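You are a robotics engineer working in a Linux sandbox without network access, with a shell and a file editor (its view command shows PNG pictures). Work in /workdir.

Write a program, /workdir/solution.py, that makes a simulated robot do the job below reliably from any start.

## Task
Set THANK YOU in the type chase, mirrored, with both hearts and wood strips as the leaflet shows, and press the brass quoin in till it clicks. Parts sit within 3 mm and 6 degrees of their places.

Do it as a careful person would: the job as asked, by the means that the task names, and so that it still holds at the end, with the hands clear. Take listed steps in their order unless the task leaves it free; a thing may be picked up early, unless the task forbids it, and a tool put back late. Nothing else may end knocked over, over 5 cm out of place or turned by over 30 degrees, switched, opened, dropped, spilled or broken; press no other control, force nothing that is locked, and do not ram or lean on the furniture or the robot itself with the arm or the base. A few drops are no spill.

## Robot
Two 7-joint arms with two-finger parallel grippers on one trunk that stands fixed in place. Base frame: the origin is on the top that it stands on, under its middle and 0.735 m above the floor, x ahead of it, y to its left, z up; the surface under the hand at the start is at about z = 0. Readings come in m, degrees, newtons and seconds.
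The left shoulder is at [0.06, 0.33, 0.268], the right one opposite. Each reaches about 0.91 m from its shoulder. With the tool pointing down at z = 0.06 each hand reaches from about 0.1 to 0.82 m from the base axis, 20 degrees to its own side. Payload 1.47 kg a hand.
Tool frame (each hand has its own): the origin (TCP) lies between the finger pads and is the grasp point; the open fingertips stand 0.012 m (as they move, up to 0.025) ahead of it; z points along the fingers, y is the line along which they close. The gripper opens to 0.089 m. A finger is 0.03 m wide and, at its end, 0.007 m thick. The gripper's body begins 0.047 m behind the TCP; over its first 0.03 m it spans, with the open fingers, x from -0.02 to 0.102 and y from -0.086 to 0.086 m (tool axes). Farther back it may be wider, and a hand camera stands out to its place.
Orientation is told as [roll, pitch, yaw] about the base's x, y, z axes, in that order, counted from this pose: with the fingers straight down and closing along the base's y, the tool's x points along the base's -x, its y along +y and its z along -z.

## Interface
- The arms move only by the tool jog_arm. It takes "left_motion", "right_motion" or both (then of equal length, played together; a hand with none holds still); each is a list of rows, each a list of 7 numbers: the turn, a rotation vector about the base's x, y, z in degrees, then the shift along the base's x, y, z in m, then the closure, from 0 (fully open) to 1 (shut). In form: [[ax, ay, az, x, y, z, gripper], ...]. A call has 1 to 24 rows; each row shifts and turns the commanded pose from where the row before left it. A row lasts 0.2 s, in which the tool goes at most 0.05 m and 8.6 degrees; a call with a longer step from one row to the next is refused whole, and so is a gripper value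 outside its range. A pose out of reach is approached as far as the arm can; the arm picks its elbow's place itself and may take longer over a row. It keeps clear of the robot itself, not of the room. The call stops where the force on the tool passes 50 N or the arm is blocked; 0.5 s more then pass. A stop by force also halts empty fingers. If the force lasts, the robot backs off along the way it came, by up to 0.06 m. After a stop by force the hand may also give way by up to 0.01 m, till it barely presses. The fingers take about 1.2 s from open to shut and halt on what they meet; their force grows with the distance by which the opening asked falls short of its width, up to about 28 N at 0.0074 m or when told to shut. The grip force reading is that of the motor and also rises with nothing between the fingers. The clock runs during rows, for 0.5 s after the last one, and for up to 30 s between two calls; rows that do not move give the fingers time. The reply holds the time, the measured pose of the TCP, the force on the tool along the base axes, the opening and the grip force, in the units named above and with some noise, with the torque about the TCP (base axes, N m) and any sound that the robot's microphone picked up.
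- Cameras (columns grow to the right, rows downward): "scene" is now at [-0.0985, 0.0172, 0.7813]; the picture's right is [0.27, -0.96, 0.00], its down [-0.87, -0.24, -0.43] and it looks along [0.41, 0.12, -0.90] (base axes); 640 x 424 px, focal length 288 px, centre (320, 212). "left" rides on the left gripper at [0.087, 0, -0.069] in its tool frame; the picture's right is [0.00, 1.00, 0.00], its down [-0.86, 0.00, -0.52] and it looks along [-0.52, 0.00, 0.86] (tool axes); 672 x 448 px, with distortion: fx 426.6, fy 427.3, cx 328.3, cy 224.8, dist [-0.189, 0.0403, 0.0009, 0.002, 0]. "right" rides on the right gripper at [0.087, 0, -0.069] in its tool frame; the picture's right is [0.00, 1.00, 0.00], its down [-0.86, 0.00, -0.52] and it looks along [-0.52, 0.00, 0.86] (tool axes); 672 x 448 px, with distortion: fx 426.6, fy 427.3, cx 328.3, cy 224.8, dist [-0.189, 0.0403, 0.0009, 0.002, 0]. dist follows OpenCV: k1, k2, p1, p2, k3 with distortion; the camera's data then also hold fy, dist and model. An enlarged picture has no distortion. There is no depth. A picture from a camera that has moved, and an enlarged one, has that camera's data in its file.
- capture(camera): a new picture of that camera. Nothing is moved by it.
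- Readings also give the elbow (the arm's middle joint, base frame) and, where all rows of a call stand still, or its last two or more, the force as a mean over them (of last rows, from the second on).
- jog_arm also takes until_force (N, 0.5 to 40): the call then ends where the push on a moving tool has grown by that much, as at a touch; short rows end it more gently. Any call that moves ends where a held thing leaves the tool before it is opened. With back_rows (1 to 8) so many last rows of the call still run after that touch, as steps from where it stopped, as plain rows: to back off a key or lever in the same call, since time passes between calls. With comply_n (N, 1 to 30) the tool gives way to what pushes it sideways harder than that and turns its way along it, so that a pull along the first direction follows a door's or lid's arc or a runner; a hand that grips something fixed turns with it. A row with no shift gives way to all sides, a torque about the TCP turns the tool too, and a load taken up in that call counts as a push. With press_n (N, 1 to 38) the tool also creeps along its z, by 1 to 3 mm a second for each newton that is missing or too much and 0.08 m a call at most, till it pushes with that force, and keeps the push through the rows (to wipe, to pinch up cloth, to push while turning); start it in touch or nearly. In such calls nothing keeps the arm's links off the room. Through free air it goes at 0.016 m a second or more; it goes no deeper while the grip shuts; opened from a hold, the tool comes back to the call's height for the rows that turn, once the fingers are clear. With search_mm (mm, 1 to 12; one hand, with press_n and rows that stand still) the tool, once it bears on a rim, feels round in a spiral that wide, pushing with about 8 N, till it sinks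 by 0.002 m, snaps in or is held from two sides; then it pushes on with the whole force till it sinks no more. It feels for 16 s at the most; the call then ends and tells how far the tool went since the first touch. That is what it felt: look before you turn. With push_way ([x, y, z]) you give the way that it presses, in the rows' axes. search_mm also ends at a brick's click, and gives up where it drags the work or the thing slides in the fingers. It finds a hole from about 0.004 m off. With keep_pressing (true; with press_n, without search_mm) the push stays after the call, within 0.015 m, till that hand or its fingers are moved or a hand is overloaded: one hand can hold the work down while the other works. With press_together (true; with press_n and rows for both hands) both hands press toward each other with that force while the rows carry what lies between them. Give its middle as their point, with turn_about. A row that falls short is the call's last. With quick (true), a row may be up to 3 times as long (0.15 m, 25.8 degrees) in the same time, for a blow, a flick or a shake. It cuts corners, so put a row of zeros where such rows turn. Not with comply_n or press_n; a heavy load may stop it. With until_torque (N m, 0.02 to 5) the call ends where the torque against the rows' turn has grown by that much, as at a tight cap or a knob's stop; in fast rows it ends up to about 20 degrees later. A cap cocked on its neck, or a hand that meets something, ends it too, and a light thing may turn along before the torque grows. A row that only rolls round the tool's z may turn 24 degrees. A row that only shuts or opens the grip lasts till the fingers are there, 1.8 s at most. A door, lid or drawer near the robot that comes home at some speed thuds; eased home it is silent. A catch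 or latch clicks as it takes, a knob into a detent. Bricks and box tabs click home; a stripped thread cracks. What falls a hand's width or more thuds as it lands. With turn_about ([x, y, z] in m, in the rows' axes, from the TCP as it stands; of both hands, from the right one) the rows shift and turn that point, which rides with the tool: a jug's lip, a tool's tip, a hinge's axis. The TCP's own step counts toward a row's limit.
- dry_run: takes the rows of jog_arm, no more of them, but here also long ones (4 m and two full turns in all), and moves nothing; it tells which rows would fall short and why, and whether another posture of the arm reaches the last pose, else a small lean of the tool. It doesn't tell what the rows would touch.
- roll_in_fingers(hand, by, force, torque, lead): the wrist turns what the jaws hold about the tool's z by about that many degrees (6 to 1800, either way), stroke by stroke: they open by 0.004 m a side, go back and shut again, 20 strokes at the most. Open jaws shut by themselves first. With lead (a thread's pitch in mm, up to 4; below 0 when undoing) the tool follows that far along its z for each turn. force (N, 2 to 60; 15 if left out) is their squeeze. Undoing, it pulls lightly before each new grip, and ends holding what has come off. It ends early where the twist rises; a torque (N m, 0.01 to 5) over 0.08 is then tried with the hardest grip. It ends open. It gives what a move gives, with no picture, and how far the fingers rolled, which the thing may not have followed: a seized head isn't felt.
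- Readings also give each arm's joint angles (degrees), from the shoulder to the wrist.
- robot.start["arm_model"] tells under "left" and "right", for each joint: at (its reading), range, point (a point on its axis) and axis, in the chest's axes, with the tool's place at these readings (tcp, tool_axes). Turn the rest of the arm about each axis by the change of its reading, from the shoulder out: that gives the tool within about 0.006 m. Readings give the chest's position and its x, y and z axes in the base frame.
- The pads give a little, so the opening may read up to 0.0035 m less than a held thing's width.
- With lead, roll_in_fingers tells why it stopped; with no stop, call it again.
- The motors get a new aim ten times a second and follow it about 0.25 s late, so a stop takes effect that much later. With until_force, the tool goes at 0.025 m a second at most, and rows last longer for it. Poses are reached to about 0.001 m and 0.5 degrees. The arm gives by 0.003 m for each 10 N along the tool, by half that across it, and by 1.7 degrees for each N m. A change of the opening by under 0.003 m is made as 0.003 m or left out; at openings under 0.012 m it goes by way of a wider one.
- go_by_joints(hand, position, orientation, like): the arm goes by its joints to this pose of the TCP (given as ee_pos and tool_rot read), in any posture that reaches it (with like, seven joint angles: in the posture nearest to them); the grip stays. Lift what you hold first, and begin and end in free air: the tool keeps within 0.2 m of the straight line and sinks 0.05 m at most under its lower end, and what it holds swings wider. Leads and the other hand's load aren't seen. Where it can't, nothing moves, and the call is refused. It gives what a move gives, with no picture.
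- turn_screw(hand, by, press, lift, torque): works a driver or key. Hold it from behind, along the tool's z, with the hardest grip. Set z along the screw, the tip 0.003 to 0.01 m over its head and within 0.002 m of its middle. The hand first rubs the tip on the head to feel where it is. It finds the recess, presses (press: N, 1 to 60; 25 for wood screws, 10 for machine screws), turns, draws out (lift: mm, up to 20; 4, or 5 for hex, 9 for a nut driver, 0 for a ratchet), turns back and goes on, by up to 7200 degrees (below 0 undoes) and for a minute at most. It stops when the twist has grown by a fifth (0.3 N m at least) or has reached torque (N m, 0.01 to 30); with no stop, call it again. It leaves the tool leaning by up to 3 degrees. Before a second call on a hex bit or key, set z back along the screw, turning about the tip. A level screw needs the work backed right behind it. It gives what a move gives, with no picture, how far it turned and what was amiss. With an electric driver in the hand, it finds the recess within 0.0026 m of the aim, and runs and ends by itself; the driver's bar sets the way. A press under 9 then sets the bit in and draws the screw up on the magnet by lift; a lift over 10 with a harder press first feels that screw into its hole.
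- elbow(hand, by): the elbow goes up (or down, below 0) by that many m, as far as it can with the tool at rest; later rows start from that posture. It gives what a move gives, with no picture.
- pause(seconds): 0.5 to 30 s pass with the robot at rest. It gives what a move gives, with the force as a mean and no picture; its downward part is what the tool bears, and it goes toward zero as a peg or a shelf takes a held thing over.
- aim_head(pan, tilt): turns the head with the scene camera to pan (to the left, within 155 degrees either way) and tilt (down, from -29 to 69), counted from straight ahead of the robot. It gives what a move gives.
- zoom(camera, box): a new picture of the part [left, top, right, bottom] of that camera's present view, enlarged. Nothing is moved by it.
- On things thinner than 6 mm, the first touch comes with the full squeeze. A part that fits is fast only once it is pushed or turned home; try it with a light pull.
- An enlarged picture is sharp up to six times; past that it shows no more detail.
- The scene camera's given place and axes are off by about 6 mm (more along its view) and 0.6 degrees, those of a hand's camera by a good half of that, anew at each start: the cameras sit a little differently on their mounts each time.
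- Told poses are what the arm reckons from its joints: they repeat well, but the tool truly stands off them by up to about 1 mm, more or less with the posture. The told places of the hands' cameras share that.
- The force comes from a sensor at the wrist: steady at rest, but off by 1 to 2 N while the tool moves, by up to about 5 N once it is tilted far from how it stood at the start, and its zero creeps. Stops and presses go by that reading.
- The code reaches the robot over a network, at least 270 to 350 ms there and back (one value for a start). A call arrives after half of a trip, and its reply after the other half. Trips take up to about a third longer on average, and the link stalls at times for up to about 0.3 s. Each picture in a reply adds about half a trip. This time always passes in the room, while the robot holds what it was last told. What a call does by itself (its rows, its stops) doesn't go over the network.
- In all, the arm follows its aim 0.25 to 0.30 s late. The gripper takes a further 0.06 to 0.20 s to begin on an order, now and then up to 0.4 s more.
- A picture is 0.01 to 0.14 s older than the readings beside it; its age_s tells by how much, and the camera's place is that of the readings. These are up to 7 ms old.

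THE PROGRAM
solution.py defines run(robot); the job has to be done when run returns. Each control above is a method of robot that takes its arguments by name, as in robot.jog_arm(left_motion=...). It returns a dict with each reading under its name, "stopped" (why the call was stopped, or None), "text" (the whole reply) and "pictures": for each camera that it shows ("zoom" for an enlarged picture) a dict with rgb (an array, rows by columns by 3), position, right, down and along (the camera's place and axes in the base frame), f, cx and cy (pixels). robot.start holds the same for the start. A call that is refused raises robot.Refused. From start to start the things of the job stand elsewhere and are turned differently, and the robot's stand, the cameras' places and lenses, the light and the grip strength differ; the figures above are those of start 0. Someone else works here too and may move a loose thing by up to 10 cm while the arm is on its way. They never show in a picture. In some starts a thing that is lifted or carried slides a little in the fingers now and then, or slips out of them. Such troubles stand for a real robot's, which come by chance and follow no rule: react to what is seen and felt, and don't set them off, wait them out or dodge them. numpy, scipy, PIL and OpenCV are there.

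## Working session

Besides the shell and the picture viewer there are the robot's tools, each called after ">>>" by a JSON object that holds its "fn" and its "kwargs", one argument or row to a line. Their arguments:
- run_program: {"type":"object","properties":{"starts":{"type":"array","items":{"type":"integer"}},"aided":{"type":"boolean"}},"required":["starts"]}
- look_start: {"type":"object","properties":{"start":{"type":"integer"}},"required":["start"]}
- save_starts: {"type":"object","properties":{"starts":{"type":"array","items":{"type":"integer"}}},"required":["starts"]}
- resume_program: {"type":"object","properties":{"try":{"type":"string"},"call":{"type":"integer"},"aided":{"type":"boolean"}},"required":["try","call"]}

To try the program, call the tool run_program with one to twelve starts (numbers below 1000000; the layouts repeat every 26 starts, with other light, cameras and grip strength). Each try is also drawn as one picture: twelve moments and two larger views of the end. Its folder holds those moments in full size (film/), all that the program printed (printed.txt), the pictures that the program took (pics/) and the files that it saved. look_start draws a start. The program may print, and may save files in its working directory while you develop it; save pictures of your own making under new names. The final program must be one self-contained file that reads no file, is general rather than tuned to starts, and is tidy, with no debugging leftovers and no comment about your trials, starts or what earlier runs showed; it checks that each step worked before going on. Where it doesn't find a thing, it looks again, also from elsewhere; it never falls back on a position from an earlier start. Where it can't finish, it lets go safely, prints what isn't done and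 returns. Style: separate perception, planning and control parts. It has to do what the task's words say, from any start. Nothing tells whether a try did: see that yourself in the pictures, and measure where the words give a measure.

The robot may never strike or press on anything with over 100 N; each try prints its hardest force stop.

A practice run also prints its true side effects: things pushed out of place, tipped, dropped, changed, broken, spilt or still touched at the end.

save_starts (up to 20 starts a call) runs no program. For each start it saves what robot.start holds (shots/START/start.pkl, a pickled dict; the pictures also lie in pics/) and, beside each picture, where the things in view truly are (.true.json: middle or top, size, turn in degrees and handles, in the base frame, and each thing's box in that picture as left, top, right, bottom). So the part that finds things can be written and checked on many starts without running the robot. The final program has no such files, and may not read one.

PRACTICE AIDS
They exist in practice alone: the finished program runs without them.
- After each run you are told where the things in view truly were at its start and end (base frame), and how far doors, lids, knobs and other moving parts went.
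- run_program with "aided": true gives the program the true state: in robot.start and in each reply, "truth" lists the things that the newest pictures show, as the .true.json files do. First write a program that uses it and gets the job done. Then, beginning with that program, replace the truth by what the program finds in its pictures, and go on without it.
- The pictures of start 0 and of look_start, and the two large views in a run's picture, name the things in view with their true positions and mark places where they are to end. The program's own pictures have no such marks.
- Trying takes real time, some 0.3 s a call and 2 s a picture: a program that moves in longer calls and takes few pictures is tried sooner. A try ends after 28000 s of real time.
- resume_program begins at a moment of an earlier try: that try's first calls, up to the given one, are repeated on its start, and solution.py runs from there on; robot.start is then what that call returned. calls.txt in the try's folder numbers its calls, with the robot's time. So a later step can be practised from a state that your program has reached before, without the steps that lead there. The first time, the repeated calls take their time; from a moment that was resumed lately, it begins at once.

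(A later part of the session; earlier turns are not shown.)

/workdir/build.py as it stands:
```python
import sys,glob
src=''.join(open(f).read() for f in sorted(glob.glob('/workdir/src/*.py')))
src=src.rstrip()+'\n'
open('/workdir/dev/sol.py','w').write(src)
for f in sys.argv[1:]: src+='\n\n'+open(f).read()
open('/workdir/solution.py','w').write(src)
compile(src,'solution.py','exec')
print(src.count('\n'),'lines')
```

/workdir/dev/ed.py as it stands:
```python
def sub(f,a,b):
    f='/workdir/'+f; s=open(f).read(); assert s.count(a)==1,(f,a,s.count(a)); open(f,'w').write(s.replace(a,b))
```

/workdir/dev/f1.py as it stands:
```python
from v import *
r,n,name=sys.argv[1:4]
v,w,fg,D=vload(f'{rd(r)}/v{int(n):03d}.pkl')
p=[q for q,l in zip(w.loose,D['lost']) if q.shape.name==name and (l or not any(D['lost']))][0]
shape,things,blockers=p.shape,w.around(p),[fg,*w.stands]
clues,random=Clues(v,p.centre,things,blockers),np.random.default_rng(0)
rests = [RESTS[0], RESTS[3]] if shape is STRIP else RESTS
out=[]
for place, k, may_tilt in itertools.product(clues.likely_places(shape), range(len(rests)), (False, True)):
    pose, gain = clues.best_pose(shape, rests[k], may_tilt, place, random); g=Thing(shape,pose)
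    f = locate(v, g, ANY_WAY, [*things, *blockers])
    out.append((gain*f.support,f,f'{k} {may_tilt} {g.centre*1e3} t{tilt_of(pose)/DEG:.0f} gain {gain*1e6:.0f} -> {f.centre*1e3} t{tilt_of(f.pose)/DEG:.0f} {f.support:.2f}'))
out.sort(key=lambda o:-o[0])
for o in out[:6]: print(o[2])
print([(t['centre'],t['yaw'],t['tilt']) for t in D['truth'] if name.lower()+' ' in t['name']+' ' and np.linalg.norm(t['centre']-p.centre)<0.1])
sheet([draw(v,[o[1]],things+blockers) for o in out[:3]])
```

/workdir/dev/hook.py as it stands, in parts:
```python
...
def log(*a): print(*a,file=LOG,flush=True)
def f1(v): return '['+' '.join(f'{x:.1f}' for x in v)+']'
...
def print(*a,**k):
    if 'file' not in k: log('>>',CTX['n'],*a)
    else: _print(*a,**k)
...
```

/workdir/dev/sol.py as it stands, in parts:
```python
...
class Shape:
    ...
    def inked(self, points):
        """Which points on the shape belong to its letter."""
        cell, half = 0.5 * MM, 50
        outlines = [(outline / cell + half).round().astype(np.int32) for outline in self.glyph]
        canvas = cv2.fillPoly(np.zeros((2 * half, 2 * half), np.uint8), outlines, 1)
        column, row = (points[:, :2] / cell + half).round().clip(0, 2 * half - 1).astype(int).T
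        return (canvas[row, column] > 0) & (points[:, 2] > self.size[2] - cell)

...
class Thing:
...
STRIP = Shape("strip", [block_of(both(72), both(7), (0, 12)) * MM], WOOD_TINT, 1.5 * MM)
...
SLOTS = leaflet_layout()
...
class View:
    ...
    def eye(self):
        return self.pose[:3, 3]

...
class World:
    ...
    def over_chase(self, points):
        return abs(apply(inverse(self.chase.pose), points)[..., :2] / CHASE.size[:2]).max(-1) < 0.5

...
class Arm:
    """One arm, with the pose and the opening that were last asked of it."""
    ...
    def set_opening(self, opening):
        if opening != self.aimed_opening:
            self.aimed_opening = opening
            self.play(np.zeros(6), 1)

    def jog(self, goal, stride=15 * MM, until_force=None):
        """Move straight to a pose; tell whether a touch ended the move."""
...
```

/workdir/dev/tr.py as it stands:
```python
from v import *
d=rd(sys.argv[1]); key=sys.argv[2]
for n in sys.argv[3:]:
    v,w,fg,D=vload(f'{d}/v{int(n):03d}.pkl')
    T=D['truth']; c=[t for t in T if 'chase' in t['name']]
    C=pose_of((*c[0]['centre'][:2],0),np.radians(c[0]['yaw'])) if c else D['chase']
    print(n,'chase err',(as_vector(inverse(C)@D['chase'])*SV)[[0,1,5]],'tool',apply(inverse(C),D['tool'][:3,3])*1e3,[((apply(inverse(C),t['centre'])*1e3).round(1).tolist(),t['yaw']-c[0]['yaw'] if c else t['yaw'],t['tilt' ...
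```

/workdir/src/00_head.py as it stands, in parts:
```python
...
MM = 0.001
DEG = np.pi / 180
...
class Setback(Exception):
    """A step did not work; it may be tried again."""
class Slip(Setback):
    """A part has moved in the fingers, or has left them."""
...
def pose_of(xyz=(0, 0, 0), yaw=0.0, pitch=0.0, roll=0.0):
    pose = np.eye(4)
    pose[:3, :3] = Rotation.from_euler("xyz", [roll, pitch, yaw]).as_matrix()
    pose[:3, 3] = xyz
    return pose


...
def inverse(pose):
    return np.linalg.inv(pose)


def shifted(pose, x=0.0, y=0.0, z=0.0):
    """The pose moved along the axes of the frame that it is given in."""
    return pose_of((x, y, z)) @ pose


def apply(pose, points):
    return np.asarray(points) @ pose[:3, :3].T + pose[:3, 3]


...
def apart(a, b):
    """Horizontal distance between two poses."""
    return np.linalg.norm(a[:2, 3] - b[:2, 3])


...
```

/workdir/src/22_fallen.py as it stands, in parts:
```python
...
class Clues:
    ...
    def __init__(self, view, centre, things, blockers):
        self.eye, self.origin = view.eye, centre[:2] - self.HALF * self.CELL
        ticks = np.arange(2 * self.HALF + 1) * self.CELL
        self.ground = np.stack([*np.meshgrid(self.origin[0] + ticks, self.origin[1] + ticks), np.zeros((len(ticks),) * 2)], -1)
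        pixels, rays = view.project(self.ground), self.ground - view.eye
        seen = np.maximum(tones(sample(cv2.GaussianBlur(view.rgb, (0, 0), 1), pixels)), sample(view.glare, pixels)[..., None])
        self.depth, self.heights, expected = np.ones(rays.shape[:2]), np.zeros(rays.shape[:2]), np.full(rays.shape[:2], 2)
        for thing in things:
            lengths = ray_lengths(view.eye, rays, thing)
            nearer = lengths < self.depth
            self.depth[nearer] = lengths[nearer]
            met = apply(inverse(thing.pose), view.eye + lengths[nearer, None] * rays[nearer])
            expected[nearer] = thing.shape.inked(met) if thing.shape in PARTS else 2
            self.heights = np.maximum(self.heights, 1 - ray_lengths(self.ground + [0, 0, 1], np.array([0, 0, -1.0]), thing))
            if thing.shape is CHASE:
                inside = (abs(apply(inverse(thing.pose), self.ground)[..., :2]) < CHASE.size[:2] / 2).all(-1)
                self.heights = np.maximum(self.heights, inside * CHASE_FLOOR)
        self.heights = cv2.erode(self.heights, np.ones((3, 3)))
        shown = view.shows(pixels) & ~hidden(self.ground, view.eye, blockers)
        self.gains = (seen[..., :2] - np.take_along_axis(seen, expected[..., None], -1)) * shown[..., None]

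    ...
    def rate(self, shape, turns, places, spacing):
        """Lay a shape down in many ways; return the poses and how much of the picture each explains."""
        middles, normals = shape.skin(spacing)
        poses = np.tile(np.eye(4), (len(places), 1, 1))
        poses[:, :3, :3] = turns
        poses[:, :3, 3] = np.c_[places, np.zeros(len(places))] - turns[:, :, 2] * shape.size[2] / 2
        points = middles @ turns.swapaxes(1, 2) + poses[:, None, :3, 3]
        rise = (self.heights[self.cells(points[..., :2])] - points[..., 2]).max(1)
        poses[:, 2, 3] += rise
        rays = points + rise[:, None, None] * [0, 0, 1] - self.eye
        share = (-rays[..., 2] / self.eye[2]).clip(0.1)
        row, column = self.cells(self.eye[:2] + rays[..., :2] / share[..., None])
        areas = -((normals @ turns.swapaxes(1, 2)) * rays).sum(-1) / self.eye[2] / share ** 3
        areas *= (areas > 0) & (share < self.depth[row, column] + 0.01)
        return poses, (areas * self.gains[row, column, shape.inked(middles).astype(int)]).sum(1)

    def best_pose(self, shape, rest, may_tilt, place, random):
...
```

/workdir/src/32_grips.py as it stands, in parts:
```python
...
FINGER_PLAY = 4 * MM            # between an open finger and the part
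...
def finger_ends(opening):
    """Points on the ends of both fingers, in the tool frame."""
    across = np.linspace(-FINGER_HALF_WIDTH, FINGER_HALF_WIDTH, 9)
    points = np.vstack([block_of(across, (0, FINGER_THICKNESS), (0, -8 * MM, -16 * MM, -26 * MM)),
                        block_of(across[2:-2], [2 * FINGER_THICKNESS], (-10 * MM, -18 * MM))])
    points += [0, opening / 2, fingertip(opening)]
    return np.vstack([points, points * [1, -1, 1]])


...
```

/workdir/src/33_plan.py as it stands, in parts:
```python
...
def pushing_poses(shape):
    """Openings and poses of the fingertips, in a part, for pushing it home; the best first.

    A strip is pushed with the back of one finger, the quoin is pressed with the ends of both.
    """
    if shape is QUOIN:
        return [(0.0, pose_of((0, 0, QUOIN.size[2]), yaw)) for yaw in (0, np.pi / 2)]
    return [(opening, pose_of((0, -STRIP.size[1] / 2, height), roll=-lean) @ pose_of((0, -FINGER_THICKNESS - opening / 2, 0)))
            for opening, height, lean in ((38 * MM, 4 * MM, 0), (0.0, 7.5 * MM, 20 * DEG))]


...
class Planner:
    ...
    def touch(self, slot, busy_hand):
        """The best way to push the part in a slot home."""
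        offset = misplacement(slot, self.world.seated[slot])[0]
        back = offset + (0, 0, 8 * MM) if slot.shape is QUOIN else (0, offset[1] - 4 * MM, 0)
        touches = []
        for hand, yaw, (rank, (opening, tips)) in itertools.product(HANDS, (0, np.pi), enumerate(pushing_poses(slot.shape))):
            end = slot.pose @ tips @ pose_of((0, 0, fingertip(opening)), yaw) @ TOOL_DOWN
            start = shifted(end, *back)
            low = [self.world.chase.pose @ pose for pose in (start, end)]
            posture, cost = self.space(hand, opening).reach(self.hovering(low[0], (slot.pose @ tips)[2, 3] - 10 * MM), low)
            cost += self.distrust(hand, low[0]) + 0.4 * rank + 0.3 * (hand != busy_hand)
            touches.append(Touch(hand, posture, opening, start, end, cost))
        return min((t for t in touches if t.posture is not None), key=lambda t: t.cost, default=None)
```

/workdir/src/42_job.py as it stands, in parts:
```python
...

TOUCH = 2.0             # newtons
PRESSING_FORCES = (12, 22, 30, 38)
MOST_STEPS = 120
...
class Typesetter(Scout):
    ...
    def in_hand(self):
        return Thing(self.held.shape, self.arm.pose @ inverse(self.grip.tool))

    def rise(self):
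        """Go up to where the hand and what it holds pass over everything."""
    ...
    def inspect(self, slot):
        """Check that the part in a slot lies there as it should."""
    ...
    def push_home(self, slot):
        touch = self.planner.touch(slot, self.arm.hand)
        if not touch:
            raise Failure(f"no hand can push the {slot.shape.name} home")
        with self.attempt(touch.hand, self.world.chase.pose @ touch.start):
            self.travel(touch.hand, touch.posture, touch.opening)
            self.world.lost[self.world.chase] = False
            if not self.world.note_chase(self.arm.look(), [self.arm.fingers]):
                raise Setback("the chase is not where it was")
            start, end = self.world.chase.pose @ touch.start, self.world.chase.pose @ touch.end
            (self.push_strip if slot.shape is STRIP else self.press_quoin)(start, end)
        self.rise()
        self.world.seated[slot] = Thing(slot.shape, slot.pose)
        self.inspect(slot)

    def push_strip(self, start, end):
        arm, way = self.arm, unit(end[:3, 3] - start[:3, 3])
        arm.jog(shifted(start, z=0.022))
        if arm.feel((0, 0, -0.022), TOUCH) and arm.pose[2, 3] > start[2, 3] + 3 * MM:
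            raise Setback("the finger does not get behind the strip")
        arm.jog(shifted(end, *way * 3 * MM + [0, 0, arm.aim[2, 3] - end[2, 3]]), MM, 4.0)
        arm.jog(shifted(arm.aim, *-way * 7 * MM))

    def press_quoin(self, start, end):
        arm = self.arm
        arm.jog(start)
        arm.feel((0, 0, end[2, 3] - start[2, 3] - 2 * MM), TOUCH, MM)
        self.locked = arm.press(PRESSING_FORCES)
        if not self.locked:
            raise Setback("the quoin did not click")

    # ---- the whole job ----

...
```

```bash
cd /workdir; ls runs/027_start3 | grep -v '^v'; cat > dev/lg.py <<'E'
import sys,glob,re
for d in sorted(glob.glob(f'/workdir/runs/{sys.argv[1]}*')):
    print('==',d.split('/')[-1]); last=''
    for l in open(d+'/log.txt'):
        l=l.rstrip()
        m=re.match(r'\s+(held|seated) \d+ (\w+ )?\[(.*?)\] (.*)',l)
        if l.startswith('    feel') or l.startswith('    pressing'): continue
        if m and 'UNSEEN' not in l:
            v=[abs(float(x)) for x in m[3].split()]; s=float(l.split()[-1])
            if m[1]=='held' and max(v[:3])<2 and max(v[3:])<2.5 and s>0.55: continue
            if m[1]=='seated' and max(v[0],v[2])<1.6 and (v[1]<1.2 or 'strip' in l and v[1]>7) and float(l.split()[-2])<2 and s>0.6: continue
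        elif re.match(r'\w+ \d+ [lr] ',l):
            last=l
            if ' to ' not in l and ' t0' in l and float(l.split()[3])<2.5: continue
        print(l[:210])
E
python3 dev/lg.py 027
```

```text
calls.txt
film
film.png
log.txt
pics
printed.txt
solution.py
== 027_start10
stock 48 missing ['strip'] stands ['[646.0 58.9 180.0]', '[484.8 -268.6 -89.9]', '[674.1 -346.1 90.8]']  corr [18.7 -6.4 -11.9 -0.2 -0.8 -0.2] err .........u type:4...album :5lanter:8
stock 52 missing [] stands ['[646.0 58.9 180.0]', '[484.8 -268.6 -89.9]', '[674.1 -346.1 90.8]']  corr [18.7 -6.4 -11.9 -0.2 -0.8 -0.2] err .........u type:4...album :5lanter:8
T 52 r 3.7 from [80, 16, 10] t0 to [167, 41] t0 lean 30
  held 66 [-8.6 -0.1 0.6 0.1 12.3 -0.0] 0.72
>> 66 Setback: the T has shifted in the fingers.
N 129 l 3.1 from [61, -74, 10] t0 to [217, 41] t0 lean 30
  held 152 [-0.6 -0.0 -2.7 -0.3 13.0 0.0] 0.83
  REVIEW 188 T [-2.5 0.2 0.8] 0.4 0.98
K 188 r 4.5 from [392, 92, 10] t0 to [217, 16] t0 lean 30
   ! 200 go_by_joints stopped (right hand): the held thing left the tool; the commanded pose is now the measured one
   ! posture 200 [106.8 23.3 -48.3 119.9 0.9 30.6 -80.1] [2.3 2.2 -2.5 6.7 -3.5 -10.0 -19.5]
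>> 200 Setback: the right hand did not get there: stopped (right hand): the held thing left the tool; the commanded pose is now the measured one.
>> 201 Setback: the right hand did not get there: it fell short.
K 206 r 4.0 from [391, 103, 10] t0 to [217, 16] t0 lean 15
  held 217 [-0.1 0.7 -3.6 -0.3 0.0 -0.0] 0.68
O 309 r 4.6 from [16, -240, 10] t0 to [267, 16] t0 lean 30
  held 335 [-0.0 -3.4 -6.6 -16.2 0.0 -0.0] 0.64
>> 335 Setback: the O has shifted in the fingers.
  held 354 [-0.4 0.0 -3.9 -0.0 2.0 0.0] 0.72
>> 394 Setback: go_by_joints was refused: it found no way there; nothing moved.
heart 394 l 3.2 from [190, -294, 10] t0 to [217, 16] t0 lean 15
  seated 439 heart [-0.1 -1.8 0.1] 0.4 0.97
strip 439 r 4.3 from [157, -484, 6] t0 to [217, 41] t0 lean 15
  held 454 [2.6 -0.0 -1.0 -0.0 0.2 -0.2] 0.88
  seated 494 strip [1.1 0.1 -0.2] 0.4 0.58
quoin 494 r 3.2 from [153, 237, 8] t0 to [217, 16] t0 lean 15
   ! 516 go_by_joints stopped (right hand): the held thing left the tool; the commanded pose is now the measured one
   ! posture 516 [35.7 10.2 29.4 131.2 -4.4 55.0 8.4] [16.3 19.0 -2.7 -21.1 6.3 -17.0 101.1]
>> 516 Setback: the right hand did not get there: stopped (right hand): the held thing left the tool; the commanded pose is now the measured one.
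quoin 520 r 3.1 from [152, 229, 8] t0 to [267, -9] t0 lean 0
  held 556 [-0.4 0.0 -2.5 0.0 0.5 -0.0] 0.95
   ! 568 jog_arm heard: snap
   press 569 [-0.1 -56.9 59.8] [-0.3, -0.1, 0.2] True
>> 571 The type is set and the quoin has clicked.
cpu 155 calls 579
== 027_start17
stock 47 missing ['T', 'Y', 'U'] stands ['[535.0 30.5 -89.6]', '[700.4 352.8 -179.9]']  corr [-2.4 3.3 1.2 0.2 -0.1 0.3] err ..a type:4......wood f:6.
stock 50 missing [] stands ['[535.0 30.5 -89.6]', '[700.4 352.8 -179.9]'] U:0.87 corr [-2.4 3.3 1.2 0.2 -0.1 0.3] err ..a type:4....y type:4.u type:5.wood f:6.
T 50 l 2.5 from [157, 453, 10] t0 to [198, -54] t0 lean 15
  seated 208 strip [0.0 0.0 0.0] UNSEEN
heart 308 r 3.7 from [111, -26, 10] t0 to [273, -79] t0 lean 15
strip 365 l 6.7 from [450, 379, 6] t0 to [273, -54] t0 lean 45
  seated 416 strip [-0.5 -0.3 0.1] 1.4 0.57
  seated 431 quoin [-0.2 1.0 3.7] 0.8 0.96
   ! 438 jog_arm heard: snap
   press 439 [0.5 -54.5 65.8] [0.1, 0.3, -0.4] True
>> 441 The type is set and the quoin has clicked.
cpu 84 calls 447
== 027_start3
stock 47 missing ['strip'] stands ['[700.9 5.0 179.9]', '[513.9 -336.1 -92.1]']  corr [4.1 4.7 -0.1 0.2 -0.3 -0.2] err .......heart :4....wood f:605..
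stock 51 missing [] stands ['[700.9 5.0 179.9]', '[513.9 -336.1 -92.1]']  corr [4.1 4.7 -0.1 0.2 -0.3 -0.2] err ............wood f:4..
H 73 r 4.1 from [163, -311, 10] t0 to [224, -17] t0 lean 30
   ! 95 go_by_joints stopped (right hand): the held thing left the tool; the commanded pose is now the measured one
   ! posture 95 [38.7 -12.3 1.1 157.1 0.3 35.3 26.5] [17.1 4.3 1.2 -4.2 0.5 -0.3 -71.2]
>> 95 Setback: the right hand did not get there: stopped (right hand): the held thing left the tool; the commanded pose is now the measured one.
  seated 199 strip [0.0 0.0 0.0] UNSEEN
heart 313 r 3.1 from [138, -421, 10] t0 to [199, -17] t0 lean 30
  seated 391 strip [-1.9 -0.3 -0.1] 1.5 0.63
  seated 405 quoin [-0.4 -0.1 1.6] 0.3 1.00
   ! 411 jog_arm heard: snap
   press 412 [0.3 -55.8 62.6] [0.4, 0.6, 0.5] True
>> 414 The type is set and the quoin has clicked.
cpu 74 calls 421
== 027_start7
stock 48 missing ['T', 'strip'] stands ['[514.6 71.1 -90.9]', '[732.0 0.9 90.3]', '[697.8 404.4 -179.9]']  corr [-7.3 -4.1 0.4 0.0 0.4 0.2] err .....wood f:626........
stock 51 missing [] stands ['[514.6 71.1 -90.9]', '[732.0 0.9 90.3]', '[697.8 404.4 -179.9]']  corr [-7.3 -4.1 0.4 0.0 0.4 0.2] err .....wood f:5........
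T 51 l 3.7 from [195, 433, 10] t0 to [273, -79] t0 lean 15
   ! 60 go_by_joints stopped (left hand): the held thing left the tool; the commanded pose is now the measured one
   ! posture 60 [0.2 -18.3 1.5 155.4 -7.5 56.1 -23.0] [-33.4 -17.8 0.3 18.0 3.8 1.1 9.5]
>> 60 Setback: the left hand did not get there: stopped (left hand): the held thing left the tool; the commanded pose is now the measured one.
T 64 l 3.6 from [210, 436, 10] t0 to [273, -79] t0 lean 15
A 115 l 3.6 from [142, 240, 10] t0 to [198, -29] t0 lean 30
  held 125 [-0.2 -0.8 -0.2 -0.5 -0.0 0.1] 0.55
K 166 l 6.5 from [449, 429, 10] t0 to [198, 21] t0 lean 45
>> 238 Setback: the fingers did not get hold of the heart.
   ! 264 go_by_joints stopped (right hand): the held thing left the tool; the commanded pose is now the measured one
   ! posture 264 [64.4 24.4 0.0 109.9 0.0 45.7 -28.1] [19.0 -10.9 0.2 16.1 -0.5 -5.2 77.3]
>> 264 Setback: the right hand did not get there: stopped (right hand): the held thing left the tool; the commanded pose is now the measured one.
>> 266 Setback: the heart has slipped out.
Y 286 l 5.0 from [168, 324, 10] t0 to [198, -4] t0 lean 30
  held 338 [-0.9 -0.0 -2.7 -0.0 1.6 0.0] 0.71
  seated 377 U [0.7 -1.2 1.0] 0.5 0.86
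  seated 448 strip [0.0 0.0 0.0] UNSEEN
  seated 451 strip [0.0 0.0 0.0] UNSEEN
  seated 453 strip [0.0 0.0 0.0] UNSEEN
>> 453 Setback: the strip does not lie in its place.
  FALLEN 454 strip ('[258.5 217.8 20.9]', -87, 2, np.float64(0.88)) [([0.326, 0.21, 0.014], 93.0, 0), ([0.26, 0.209, 0.014], -87.0, 0)]
>> 454 Setback: no hand can bring the strip.
  FALLEN 456 strip ('[259.3 211.7 19.7]', 94, 4, np.float64(0.75)) [([0.326, 0.21, 0.014], 93.0, 0), ([0.26, 0.209, 0.014], -87.0, 0)]
>> 456 Setback: no hand can bring the strip.
  FALLEN 457 strip ('[259.8 211.2 17.1]', -87, 3, np.float64(1.0)) [([0.326, 0.21, 0.014], 93.0, 0), ([0.26, 0.209, 0.014], -87.0, 0)]
  seated 466 strip [-2.5 0.1 -0.2] 1.4 0.68
   ! 501 jog_arm heard: snap
   press 502 [0.0 -55.9 63.6] [1.2, 0.5, 0.1] True
>> 504 The type is set and the quoin has clicked.
cpu 107 calls 510
```

```bash
cd /workdir; ls runs/027_start7/film | head -30 | tr '\n' ' '; grep -A22 '^strip 4' runs/027_start7/log.txt | cut -c1-130 | head -32; grep -B4 -A4 '>> 238' runs/027_start7/log.txt | cut -c1-130; cd dev; ls ../runs/027_start7 | grep 'v4[2-6]\|v2[34]' | tr '\n' ' '; python3 tr.py 027_start7 strip $(ls ../runs/027_start7 | grep 'v4[3-6]' | cut -c2-4)
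```

```text
00_0s.png 01_36s.png 02_74s.png 03_134s.png 04_194s.png 05_272s.png 06_375s.png 07_522s.png 08_678s.png 09_837s.png 10_982s.png 11_1103s.png strip 410 l 1.4 from [230, -129, 6] t0
    feel 416 [-0.0 -0.0 -26.0] - [336.5 -90.2 31.8] [0.5, 0.0, 0.2]
  held 421 [-0.3 0.0 -1.7 -0.0 0.5 0.1] 0.83
    feel 423 [0.0 0.0 -24.5] T [0.3 -45.6 48.1] [0.2, 0.5, 1.0]
  seated 426 strip [-0.5 -10.4 -1.3] 0.6 0.93
    feel 444 [0.0 0.0 -22.0] - [-0.1 -82.8 36.8] [0.2, -0.1, 1.6]
  seated 448 strip [0.0 0.0 0.0] UNSEEN
  seated 451 strip [0.0 0.0 0.0] UNSEEN
  seated 453 strip [0.0 0.0 0.0] UNSEEN
>> 453 Setback: the strip does not lie in its place.
  FALLEN 454 strip ('[258.5 217.8 20.9]', -87, 2, np.float64(0.88)) [([0.326, 0.21, 0.014], 93.0, 0), ([0.26, 0.209, 0.014], -87.0
>> 454 Setback: no hand can bring the strip.
  FALLEN 456 strip ('[259.3 211.7 19.7]', 94, 4, np.float64(0.75)) [([0.326, 0.21, 0.014], 93.0, 0), ([0.26, 0.209, 0.014], -87.0,
>> 456 Setback: no hand can bring the strip.
  FALLEN 457 strip ('[259.8 211.2 17.1]', -87, 3, np.float64(1.0)) [([0.326, 0.21, 0.014], 93.0, 0), ([0.26, 0.209, 0.014], -87.0,
    feel 462 [0.0 0.0 -22.0] T [0.0 -81.7 37.2] [0.1, -0.1, 1.6]
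  seated 466 strip [-2.5 0.1 -0.2] 1.4 0.68
quoin 466 l 1.6 from [383, 353, 8] t0
    feel 483 [-0.0 -0.0 -26.0] - [-138.5 86.4 33.3] [1.2, 0.1, 0.4]
  held 488 [-0.1 -0.1 -0.8 0.6 0.0 0.1] 1.00
    feel 490 [0.0 0.0 -31.0] T [0.1 -56.1 44.5] [1.0, 0.1, -0.6]
  seated 493 quoin [0.2 -0.3 1.2] 0.5 0.92
    feel 498 [0.0 0.0 -11.2] T [-0.1 -55.9 50.1] [0.9, 0.3, 1.0]
    feel 226 [0.0 0.0 -22.0] - [0.2 -35.1 36.6] [0.3, -0.2, 0.3]
  seated 230 strip [-0.0 0.2 0.2] 1.2 0.65
heart 230 l 0.8 from [96, 66, 10] t0
    feel 236 [-0.0 -0.0 -26.0] - [137.8 -208.7 37.2] [0.5, -0.2, 0.3]
>> 238 Setback: the fingers did not get hold of the heart.
heart 242 r 1.1 from [41, 116, 10] t0
    feel 261 [-0.0 -0.0 -26.0] - [84.5 -263.1 36.4] [0.3, -0.1, 0.2]
   ! 264 go_by_joints stopped (right hand): the held thing left the tool; the commanded pose is now the measured one
   ! posture 264 [64.4 24.4 0.0 109.9 0.0 45.7 -28.1] [19.0 -10.9 0.2 16.1 -0.5 -5.2 77.3]
v230.pkl v234.pkl v242.pkl v421.pkl v426.pkl v442.pkl v448.pkl v451.pkl v453.pkl v454.pkl v456.pkl v457.pkl v460.pkl v466.pkl 442 chase err [-1.   -0.79 -0.35] tool [ -0.59 -83.78  80.2 ] [([2.1, 20.9, 14.0], 180.0, 0), ([-0.4, -46.0, 14.0], 0.0, 0)]
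448 chase err [-0.99 -0.29 -0.25] tool [ -0.75 -88.78  80.9 ] [([2.1, 20.9, 14.0], 180.0, 0), ([-0.4, -45.0, 14.0], 0.0, 0)]
451 chase err [-0.26  0.06 -0.23] tool [ -1.17 -35.69 120.2 ] [([2.1, 20.9, 14.0], 180.0, 0), ([-0.4, -45.0, 14.0], 0.0, 0)]
453 chase err [-0.48  0.25 -0.31] tool [ -0.94 -35.1  119.7 ] [([2.1, 20.9, 14.0], 180.0, 0), ([-0.4, -45.0, 14.0], 0.0, 0)]
454 chase err [-0.74  0.09 -0.29] tool [ -0.94 -35.1  119.7 ] [([2.1, 20.9, 14.0], 180.0, 0), ([-0.4, -45.0, 14.0], 0.0, 0)]
456 chase err [-0.73  0.05 -0.28] tool [ -9.14 -46.39 120.2 ] [([2.1, 20.9, 14.0], 180.0, 0), ([-0.4, -45.0, 14.0], 0.0, 0)]
457 chase err [-0.68  0.04 -0.36] tool [ -9.14 -46.39 120.2 ] [([2.1, 20.9, 14.0], 180.0, 0), ([-0.4, -45.0, 14.0], 0.0, 0)]
460 chase err [-0.78 -0.01 -0.36] tool [ -1.8  -82.12  79.9 ] [([2.1, 20.9, 14.0], 180.0, 0), ([-0.4, -45.0, 14.0], 0.0, 0)]
466 chase err [-0.58 -0.36 -0.43] tool [ -0.08 -72.29  80.4 ] [([2.1, 20.9, 14.0], 180.0, 0), ([-0.9, -36.0, 14.0], 0.0, 0)]
```

```bash
cd /workdir/dev; python3 - <<'E'
from ed import sub
sub('src/33_plan.py','((38 * MM, 4 * MM, 0), (0.0, 7.5 * MM, 20 * DEG))','((38 * MM, 6.5 * MM, 0), (0.0, 7.5 * MM, 20 * DEG))')
sub('src/32_grips.py','(-10 * MM, -18 * MM))])','(-7 * MM, -18 * MM))])')
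sub('src/42_job.py','''            (self.push_strip if slot.shape is STRIP else self.press_quoin)(start, end)
        self.rise()
        self.world.seated[slot] = Thing(slot.shape, slot.pose)
        self.inspect(slot)

    def push_strip(self, start, end):
        arm, way''','''            short = (self.push_strip if slot.shape is STRIP else self.press_quoin)(start, end)
        self.rise()
        self.world.seated[slot] = Thing(slot.shape, shifted(slot.pose, y=-short))
        self.inspect(slot)

    def push_strip(self, start, end):
        """Push a strip up to the line before it; tell how far short of that it was left."""
        arm, way''')
sub('src/42_job.py','''MM, 4.0)
        arm.jog(shifted(arm.aim, *-way * 7 * MM))
''','''MM, PUSH)
        short = np.clip((end - arm.pose)[:3, 3] @ way, 0, apart(start, end) - FINGER_PLAY)
        arm.jog(shifted(arm.aim, *-way * 7 * MM))
        return short
''')
sub('src/42_job.py','''            raise Setback("the quoin did not click")
''','''            raise Setback("the quoin did not click")
        return 0.0
''')
sub('src/42_job.py','''TOUCH = 2.0             # newtons
''','''TOUCH, PUSH = 2.0, 5.0  # newtons
''')
sub('src/33_plan.py','(0, offset[1] - 4 * MM, 0)','(0, offset[1] - FINGER_PLAY, 0)')
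sub('src/22_fallen.py','np.ones((3, 3)))','np.ones((5, 5)))')
sub('src/22_fallen.py','''        return poses, (areas * self.gains[row, column, shape.inked(middles).astype(int)]).sum(1)
''','''        gains = (areas * self.gains[row, column, shape.inked(middles).astype(int)]).sum(1)
        return poses, gains * (1 - 5 * rays[..., 2].mean(1) - 5 * self.eye[2])
''')
E
cat > drop.py <<'E'


# ---- deliberate drops ----
DR=np.random.default_rng(int(time.time())); DROPS={'n':0}
_follow=Arm.follow
def follow(self,route):
    _follow(self,route); j=CTX['job']
    if j.held and j.world.over_chase(j.in_hand().centre) and DROPS['n']<DROPS_MAX and DR.random()<DROP_P(j.held.shape.name):
        DROPS['n']+=1
        d=DR.uniform(-1,1,2)*(0.045 if j.held.shape is not STRIP else 0.02)
        try: self.jog(shifted(self.aim,*d,DR.uniform(0,0.03))@pose_of(yaw=DR.uniform(-.4,.4)))
        except Setback: pass
        self.set_opening(self.opening+0.012); self.set_opening(0.0)
        log('#### DROP',CTX['n'],j.held.shape.name,f1(apply(inverse(j.world.chase.pose),j.in_hand().centre)*1e3))
        raise Slip('dropped on purpose')
Arm.follow=follow
DROPS_MAX=8
DROP_P=lambda name: 0.45
E
cat >> hook.py <<'E'
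def final(robot):
    j=CTX['job']; T=robot.capture(camera='scene').get('truth')
    if not T: return
    c=[t for t in T if 'chase' in t['name']][0]; C=pose_of((*c['centre'][:2],0),np.radians(c['yaw'])); out=[]
    for s in SLOTS:
        n=s.shape.name; m=[t for t in T if (f'letter {n.lower()} ' if len(n)==1 else n) in t['name']]
        t=min(m,key=lambda t:np.linalg.norm(apply(inverse(C),t['centre'])-s.centre),default=None)
        if not t: out.append(n+':?'); continue
        e=np.linalg.norm((apply(inverse(C),t['centre'])-s.centre)[:2])*1e3; per=180 if s.shape.reversible else 360
        a=abs((t['yaw']-c['yaw']+per/2)%per-per/2); z=t['centre'][2]*1e3-(20 if s.shape.glyph else 14 if s.shape is STRIP else 17)
        out.append('.' if e<2.2 and a<3 and abs(z)<1.5 and t['tilt'] in(0,1,2) else f"{n}:{e:.1f}mm/{a:.0f}/z{z:.0f}/t{t['tilt']}")
    log('FINAL',' '.join(out))
_run2=run
def run(robot):
    _run2(robot); final(robot)
E
cd ..; python3 build.py dev/hook.py dev/drop.py; cd dev; python3 f1.py 025_start1 236 strip;  python3 f1.py 027_start7 454 strip; python3 f1.py 027_start7 456 strip
```

```text
2336 lines
0 True [ 314.86 -241.72   15.4 ] t6 gain 2953 -> [ 313.51 -241.71   13.6 ] t2 1.00
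0 False [ 314.5  -242.92   14.  ] t0 gain 2824 -> [ 313.55 -241.86   13.1 ] t2 1.00
1 True [ 313.55 -242.77   16.88] t92 gain 2675 -> [ 313.3  -241.13   15.64] t94 0.96
1 False [ 314.69 -243.03   15.  ] t90 gain 2627 -> [ 313.9  -242.57   14.53] t82 0.97
[([0.312, -0.241, 0.014], 19.0, 0)]
0 False [261.26 213.17  19.03] t0 gain 2726 -> [259.69 210.8   17.09] t2 1.00
0 True [260.58 210.23  17.48] t42 gain 2961 -> [262.18 210.62  20.34] t31 0.88
1 False [259.74 213.44  19.7 ] t90 gain 2435 -> [259.92 214.43  18.84] t89 0.92
1 True [257.88 211.06  38.58] t68 gain 2803 -> [259.13 213.13  38.84] t68 0.47
[([0.326, 0.21, 0.014], 93.0, 0), ([0.26, 0.209, 0.014], -87.0, 0)]
0 True [263.13 211.68  16.51] t8 gain 2981 -> [260.39 210.54  14.63] t2 1.00
0 False [259.75 213.26  19.52] t0 gain 2845 -> [259.83 211.09  17.1 ] t3 1.00
1 False [260.13 213.78  20.07] t90 gain 2630 -> [259.93 214.47  19.45] t83 0.92
1 True [260.44 212.4   16.55] t60 gain 3083 -> [258.84 211.09  16.31] t60 0.51
[([0.326, 0.21, 0.014], 93.0, 0), ([0.26, 0.209, 0.014], -87.0, 0)]
```

```bash
cd /workdir; rm dev/drop.py; cd dev; python3 - <<'E'
from ed import sub
sub('src/22_fallen.py','''        return poses, gains * (1 - 5 * rays[..., 2].mean(1) - 5 * self.eye[2])
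''','''        return poses, gains * (1 - (points[..., 2].mean(1) + rise) / 0.2)
''')
sub('src/22_fallen.py','''"""Lay a shape down in many ways; return the poses and how much of the picture each explains."""''','''"""Lay a shape down in many ways; return the poses and how much of the picture each explains, low ones favoured."""''')
E
cd ..; python3 build.py dev/hook.py
```

```text
2316 lines
```

>>> {"fn": "run_program", "kwargs": {
  "starts": [13,18,19,21,24,25],
  "aided": true
}}

```text
start 13: the program ran to its end; ended at 1194 s after 453 calls; force stops 0; side effects: none; picture: runs/028_start13/film.png
truly, at the start (base frame, m): type chase middle [0.319, 0.138, 0.009], turned -92.0 degrees; letter t type block middle [0.118, 0.24, 0.012], turned 14.0 degrees; letter h type block middle [0.341, -0.109, 0.012], turned -99.0 degrees; letter a type block middle [0.103, -0.052, 0.012], turned 11.0 degrees; letter n type block middle [0.243, -0.081, 0.012], turned 34.0 degrees; wood furniture strip middle [0.384, 0.357, 0.006], turned 102.0 degrees; heart type block middle [0.217, 0.004, 0.012], turned 31.0 degrees; letter y type block middle [0.173, 0.337, 0.012], turned -106.0 degrees; letter o type block middle [0.171, 0.175, 0.012], turned -62.0 degrees; letter u type block middle [0.321, -0.031, 0.012], turned 131.0 degrees; heart type block middle [0.445, 0.266, 0.012], turned -82.0 degrees; wood furniture strip middle [0.209, -0.264, 0.006], turned -160.0 degrees; brass spring quoin middle [0.317, 0.289, 0.009], turned -40.0 degrees; type leaflet middle [0.534, -0.02, 0.133], turned -90.0 degrees; chipboard spacer middle [0.395, 0.475, 0.011], turned -90.0 degrees; brass thumb nut middle [0.51, 0.485, 0.006], turned 180.0 degrees
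truly, at the end (base frame, m): type chase middle [0.319, 0.138, 0.009], turned -92.0 degrees; letter t type block middle [0.366, 0.076, 0.02], turned -92.0 degrees; letter h type block middle [0.367, 0.103, 0.02], turned -92.0 degrees; letter a type block middle [0.368, 0.134, 0.02], turned -92.0 degrees; letter n type block middle [0.369, 0.165, 0.02], turned 88.0 degrees; letter k type block middle [0.37, 0.193, 0.02], turned -92.0 degrees; wood furniture strip middle [0.34, 0.137, 0.014], turned 88.0 degrees; heart type block middle [0.31, 0.078, 0.02], turned -92.0 degrees; letter y type block middle [0.311, 0.106, 0.02], turned -92.0 degrees; letter o type block middle [0.312, 0.138, 0.02], turned 88.0 degrees; letter u type block middle [0.313, 0.169, 0.02], turned -92.0 degrees; heart type block middle [0.314, 0.197, 0.02], turned -92.0 degrees; wood furniture strip middle [0.209, -0.264, 0.006], turned -160.0 degrees; brass spring quoin middle [0.317, 0.289, 0.009], turned -40.0 degrees

start 18: the program ran to its end; ended at 954 s after 453 calls; force stops 0; side effects: none; picture: runs/028_start18/film.png
truly, at the start (base frame, m): type chase middle [0.313, 0.093, 0.009], turned -91.0 degrees; letter t type block middle [0.225, 0.463, 0.012], turned 19.0 degrees; letter h type block middle [0.194, -0.075, 0.012], turned -133.0 degrees; letter a type block middle [0.158, 0.01, 0.012], turned -30.0 degrees; letter n type block middle [0.109, -0.085, 0.012], turned 8.0 degrees; letter k type block middle [0.152, 0.376, 0.012], turned 63.0 degrees; wood furniture strip middle [0.345, 0.403, 0.006], turned 4.0 degrees; heart type block middle [0.327, -0.029, 0.012], turned 90.0 degrees; letter y type block middle [0.321, 0.305, 0.012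], turned 147.0 degrees; letter o type block middle [0.289, -0.081, 0.012], turned -109.0 degrees; letter u type block middle [0.176, 0.082, 0.012], turned 120.0 degrees; heart type block middle [0.145, 0.202, 0.012], turned -52.0 degrees; wood furniture strip middle [0.344, -0.225, 0.006], turned -167.0 degrees; brass spring quoin middle [0.233, 0.255, 0.009], turned -49.0 degrees; type leaflet middle [0.534, -0.02, 0.133], turned -90.0 degrees; chipboard spacer middle [0.395, 0.475, 0.011], turned -90.0 degrees
truly, at the end (base frame, m): type chase middle [0.313, 0.093, 0.009], turned -91.0 degrees; letter t type block middle [0.361, 0.033, 0.02], turned -91.0 degrees; letter h type block middle [0.361, 0.06, 0.02], turned -91.0 degrees; letter a type block middle [0.361, 0.091, 0.02], turned -91.0 degrees; letter n type block middle [0.362, 0.122, 0.02], turned 89.0 degrees; letter k type block middle [0.362, 0.151, 0.02], turned -91.0 degrees; wood furniture strip middle [0.333, 0.094, 0.014], turned 89.0 degrees; heart type block middle [0.305, 0.033, 0.02], turned -91.0 degrees; letter y type block middle [0.305, 0.062, 0.02], turned -91.0 degrees; letter o type block middle [0.305, 0.094, 0.02], turned 89.0 degrees; letter u type block middle [0.306, 0.125, 0.02], turned -91.0 degrees; heart type block middle [0.306, 0.153, 0.02], turned -91.0 degrees; wood furniture strip middle [0.277, 0.095, 0.014], turned -91.0 degrees; brass spring quoin middle [0.256, 0.094, 0.017], turned 89.0 degrees

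start 19: the program ran to its end; ended at 898 s after 426 calls; force stops 0; side effects: none; picture: runs/028_start19/film.png
truly, at the start (base frame, m): type chase middle [0.311, 0.171, 0.009], turned -82.0 degrees; letter t type block middle [0.205, 0.396, 0.012], turned -62.0 degrees; letter h type block middle [0.352, -0.011, 0.012], turned -18.0 degrees; letter a type block middle [0.362, 0.42, 0.012], turned 111.0 degrees; letter n type block middle [0.25, -0.044, 0.012], turned 80.0 degrees; letter k type block middle [0.312, 0.334, 0.012], turned 155.0 degrees; wood furniture strip middle [0.205, 0.489, 0.006], turned 21.0 degrees; heart type block middle [0.189, 0.013, 0.012], turned -3.0 degrees; letter y type block middle [0.439, 0.39, 0.012], turned -99.0 degrees; letter o type block middle [0.315, -0.085, 0.012], turned -115.0 degrees; letter u type block middle [0.172, 0.325, 0.012], turned -61.0 degrees; heart type block middle [0.153, 0.081, 0.012], turned 100.0 degrees; wood furniture strip middle [0.117, 0.191, 0.006], turned -108.0 degrees; type leaflet middle [0.524, 0.069, 0.133], turned -88.0 degrees; album front cover middle [0.247, 0.723, 0.011], turned 180.0 degrees; blue album page middle [0.335, 0.723, 0.012], turned 180.0 degrees
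truly, at the end (base frame, m): type chase middle [0.311, 0.171, 0.009], turned -83.0 degrees; letter t type block middle [0.367, 0.118, 0.02], turned -83.0 degrees; letter h type block middle [0.364, 0.145, 0.02], turned -83.0 degrees; letter a type block middle [0.36, 0.175, 0.02], turned -83.0 degrees; letter n type block middle [0.356, 0.206, 0.02], turned 97.0 degrees; letter k type block middle [0.352, 0.235, 0.02], turned -83.0 degrees; wood furniture strip middle [0.276, 0.166, 0.014], turned -83.0 degrees; heart type block middle [0.312, 0.111, 0.02], turned -83.0 degrees; letter y type block middle [0.308, 0.139, 0.02], turned -83.0 degrees; letter o type block middle [0.304, 0.17, 0.02], turned -83.0 degrees; letter u type block middle [0.3, 0.201, 0.02], turned -83.0 degrees; heart type block middle [0.296, 0.228, 0.02], turned -83.0 degrees; wood furniture strip middle [0.332, 0.174, 0.014], turned 97.0 degrees; brass spring quoin middle [0.255, 0.164, 0.017], turned 98.0 degrees

start 21: the program ran to its end; ended at 1129 s after 524 calls; force stops 1, the hardest at 50 N; side effects: none; picture: runs/028_start21/film.png
truly, at the start (base frame, m): type chase middle [0.304, 0.208, 0.009], turned 90.0 degrees; letter t type block middle [0.441, 0.411, 0.012], turned 40.0 degrees; letter h type block middle [0.102, 0.082, 0.012], turned 129.0 degrees; letter a type block middle [0.364, 0.509, 0.012], turned 80.0 degrees; letter n type block middle [0.254, 0.039, 0.012], turned -74.0 degrees; wood furniture strip middle [0.253, 0.492, 0.006], turned 37.0 degrees; heart type block middle [0.278, 0.391, 0.012], turned -153.0 degrees; letter y type block middle [0.154, 0.213, 0.012], turned 98.0 degrees; letter o type block middle [0.351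, 0.063, 0.012], turned -134.0 degrees; letter u type block middle [0.347, 0.38, 0.012], turned 132.0 degrees; heart type block middle [0.174, 0.01, 0.012], turned 16.0 degrees; wood furniture strip middle [0.264, -0.104, 0.006], turned -4.0 degrees; brass spring quoin middle [0.168, 0.078, 0.009], turned -5.0 degrees; type leaflet middle [0.516, 0.057, 0.133], turned -90.0 degrees; chipboard spacer middle [0.395, 0.575, 0.011], turned -90.0 degrees; spacer rest middle [0.395, 0.598, 0.005], turned -90.0 degrees
truly, at the end (base frame, m): type chase middle [0.304, 0.208, 0.009], turned 90.0 degrees; letter t type block middle [0.256, 0.268, 0.02], turned 90.0 degrees; letter h type block middle [0.256, 0.241, 0.02], turned -90.0 degrees; letter a type block middle [0.255, 0.211, 0.02], turned 90.0 degrees; letter n type block middle [0.255, 0.179, 0.02], turned 90.0 degrees; letter k type block middle [0.255, 0.15, 0.02], turned 90.0 degrees; wood furniture strip middle [0.283, 0.209, 0.014], turned 90.0 degrees; heart type block middle [0.312, 0.268, 0.02], turned 90.0 degrees; letter y type block middle [0.312, 0.24, 0.02], turned 90.0 degrees; letter o type block middle [0.312, 0.208, 0.02], turned -90.0 degrees; letter u type block middle [0.311, 0.177, 0.02], turned 90.0 degrees; heart type block middle [0.311, 0.149, 0.02], turned 90.0 degrees; wood furniture strip middle [0.34, 0.208, 0.014], turned 90.0 degrees; brass spring quoin middle [0.36, 0.208, 0.017], turned 90.0 degrees

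start 24: the program ran to its end; ended at 1561 s after 745 calls; force stops 0; side effects: none; picture: runs/028_start24/film.png
truly, at the start (base frame, m): type chase middle [0.251, -0.278, 0.009], turned -65.0 degrees; letter t type block middle [0.359, -0.087, 0.012], turned -179.0 degrees; letter h type block middle [0.386, -0.464, 0.012], turned -97.0 degrees; letter a type block middle [0.419, -0.016, 0.012], turned -59.0 degrees; letter n type block middle [0.226, -0.436, 0.012], turned 178.0 degrees; letter k type block middle [0.217, -0.105, 0.012], turned 91.0 degrees; wood furniture strip middle [0.223, 0.006, 0.006], turned 26.0 degrees; heart type block middle [0.298, -0.481, 0.012], turned 125.0 degrees; letter y type block middle [0.035, -0.15, 0.012], turned -102.0 degrees; letter o type block middle [0.268, -0.671, 0.012], turned -32.0 degrees; letter u type block middle [0.28, -0.098, 0.012], turned 162.0 degrees; heart type block middle [0.241, -0.566, 0.012], turned 85.0 degrees; wood furniture strip middle [0.367, -0.595, 0.006], turned 106.0 degrees; brass spring quoin middle [0.421, -0.16, 0.009], turned -75.0 degrees; chipboard spacer middle [0.395, 0.075, 0.011], turned -90.0 degrees; brass thumb nut middle [0.51, 0.085, 0.006], turned -180.0 degrees
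truly, at the end (base frame, m): type chase middle [0.251, -0.278, 0.009], turned -64.0 degrees; letter t type block middle [0.321, -0.311, 0.02], turned -64.0 degrees; letter h type block middle [0.309, -0.286, 0.02], turned 116.0 degrees; letter a type block middle [0.296, -0.259, 0.02], turned -64.0 degrees; letter n type block middle [0.283, -0.231, 0.02], turned -64.0 degrees; letter k type block middle [0.27, -0.205, 0.02], turned -64.0 degrees; wood furniture strip middle [0.27, -0.27, 0.014], turned -64.0 degrees; heart type block middle [0.219, -0.228, 0.02], turned -64.0 degrees; letter y type block middle [0.258, -0.31, 0.02], turned -64.0 degrees; letter o type block middle [0.245, -0.281, 0.02], turned -64.0 degrees; letter u type block middle [0.231, -0.253, 0.02], turned -64.0 degrees; heart type block middle [0.27, -0.335, 0.02], turned -64.0 degrees; wood furniture strip middle [0.22, -0.294, 0.014], turned -64.0 degrees; brass spring quoin middle [0.2, -0.302, 0.017], turned 116.0 degrees

start 25: the program ran to its end; ended at 1146 s after 556 calls; force stops 0; side effects: none; picture: runs/028_start25/film.png
truly, at the start (base frame, m): type chase middle [0.257, -0.281, 0.009], turned -84.0 degrees; letter t type block middle [-0.021, -0.092, 0.012], turned -27.0 degrees; letter h type block middle [0.265, -0.479, 0.012], turned 168.0 degrees; letter a type block middle [0.191, -0.078, 0.012], turned -21.0 degrees; letter n type block middle [0.034, -0.436, 0.012], turned 62.0 degrees; letter k type block middle [0.332, -0.055, 0.012], turned -161.0 degrees; wood furniture strip middle [0.213, 0.077, 0.006], turned 117.0 degrees; heart type block middle [0.091, -0.193, 0.012], turned 147.0 degrees; letter y type block middle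 [0.108, -0.121, 0.012], turned 24.0 degrees; letter o type block middle [0.33, -0.548, 0.012], turned 64.0 degrees; letter u type block middle [0.134, 0.085, 0.012], turned 87.0 degrees; heart type block middle [0.254, -0.415, 0.012], turned 116.0 degrees; wood furniture strip middle [0.158, -0.542, 0.006], turned 131.0 degrees; brass spring quoin middle [0.185, -0.431, 0.009], turned -78.0 degrees; album leaflet middle [0.65, -0.044, 0.133], turned 180.0 degrees; brass thumb nut middle [0.46, 0.135, 0.006], turned 180.0 degrees
truly, at the end (base frame, m): type chase middle [0.257, -0.281, 0.009], turned -84.0 degrees; letter t type block middle [0.312, -0.336, 0.02], turned -84.0 degrees; letter h type block middle [0.309, -0.308, 0.02], turned 96.0 degrees; letter a type block middle [0.306, -0.278, 0.02], turned -84.0 degrees; letter n type block middle [0.303, -0.247, 0.02], turned 96.0 degrees; letter k type block middle [0.3, -0.218, 0.02], turned -84.0 degrees; wood furniture strip middle [0.278, -0.28, 0.014], turned 96.0 degrees; heart type block middle [0.256, -0.342, 0.02], turned -84.0 degrees; letter y type block middle [0.253, -0.313, 0.02], turned -84.0 degrees; letter o type block middle [0.25, -0.282, 0.02], turned 96.0 degrees; letter u type block middle [0.247, -0.251, 0.02], turned -84.0 degrees; heart type block middle [0.244, -0.223, 0.02], turned -84.0 degrees; wood furniture strip middle [0.222, -0.285, 0.014], turned -84.0 degrees; brass spring quoin middle [0.201, -0.287, 0.017], turned -84.0 degrees
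```

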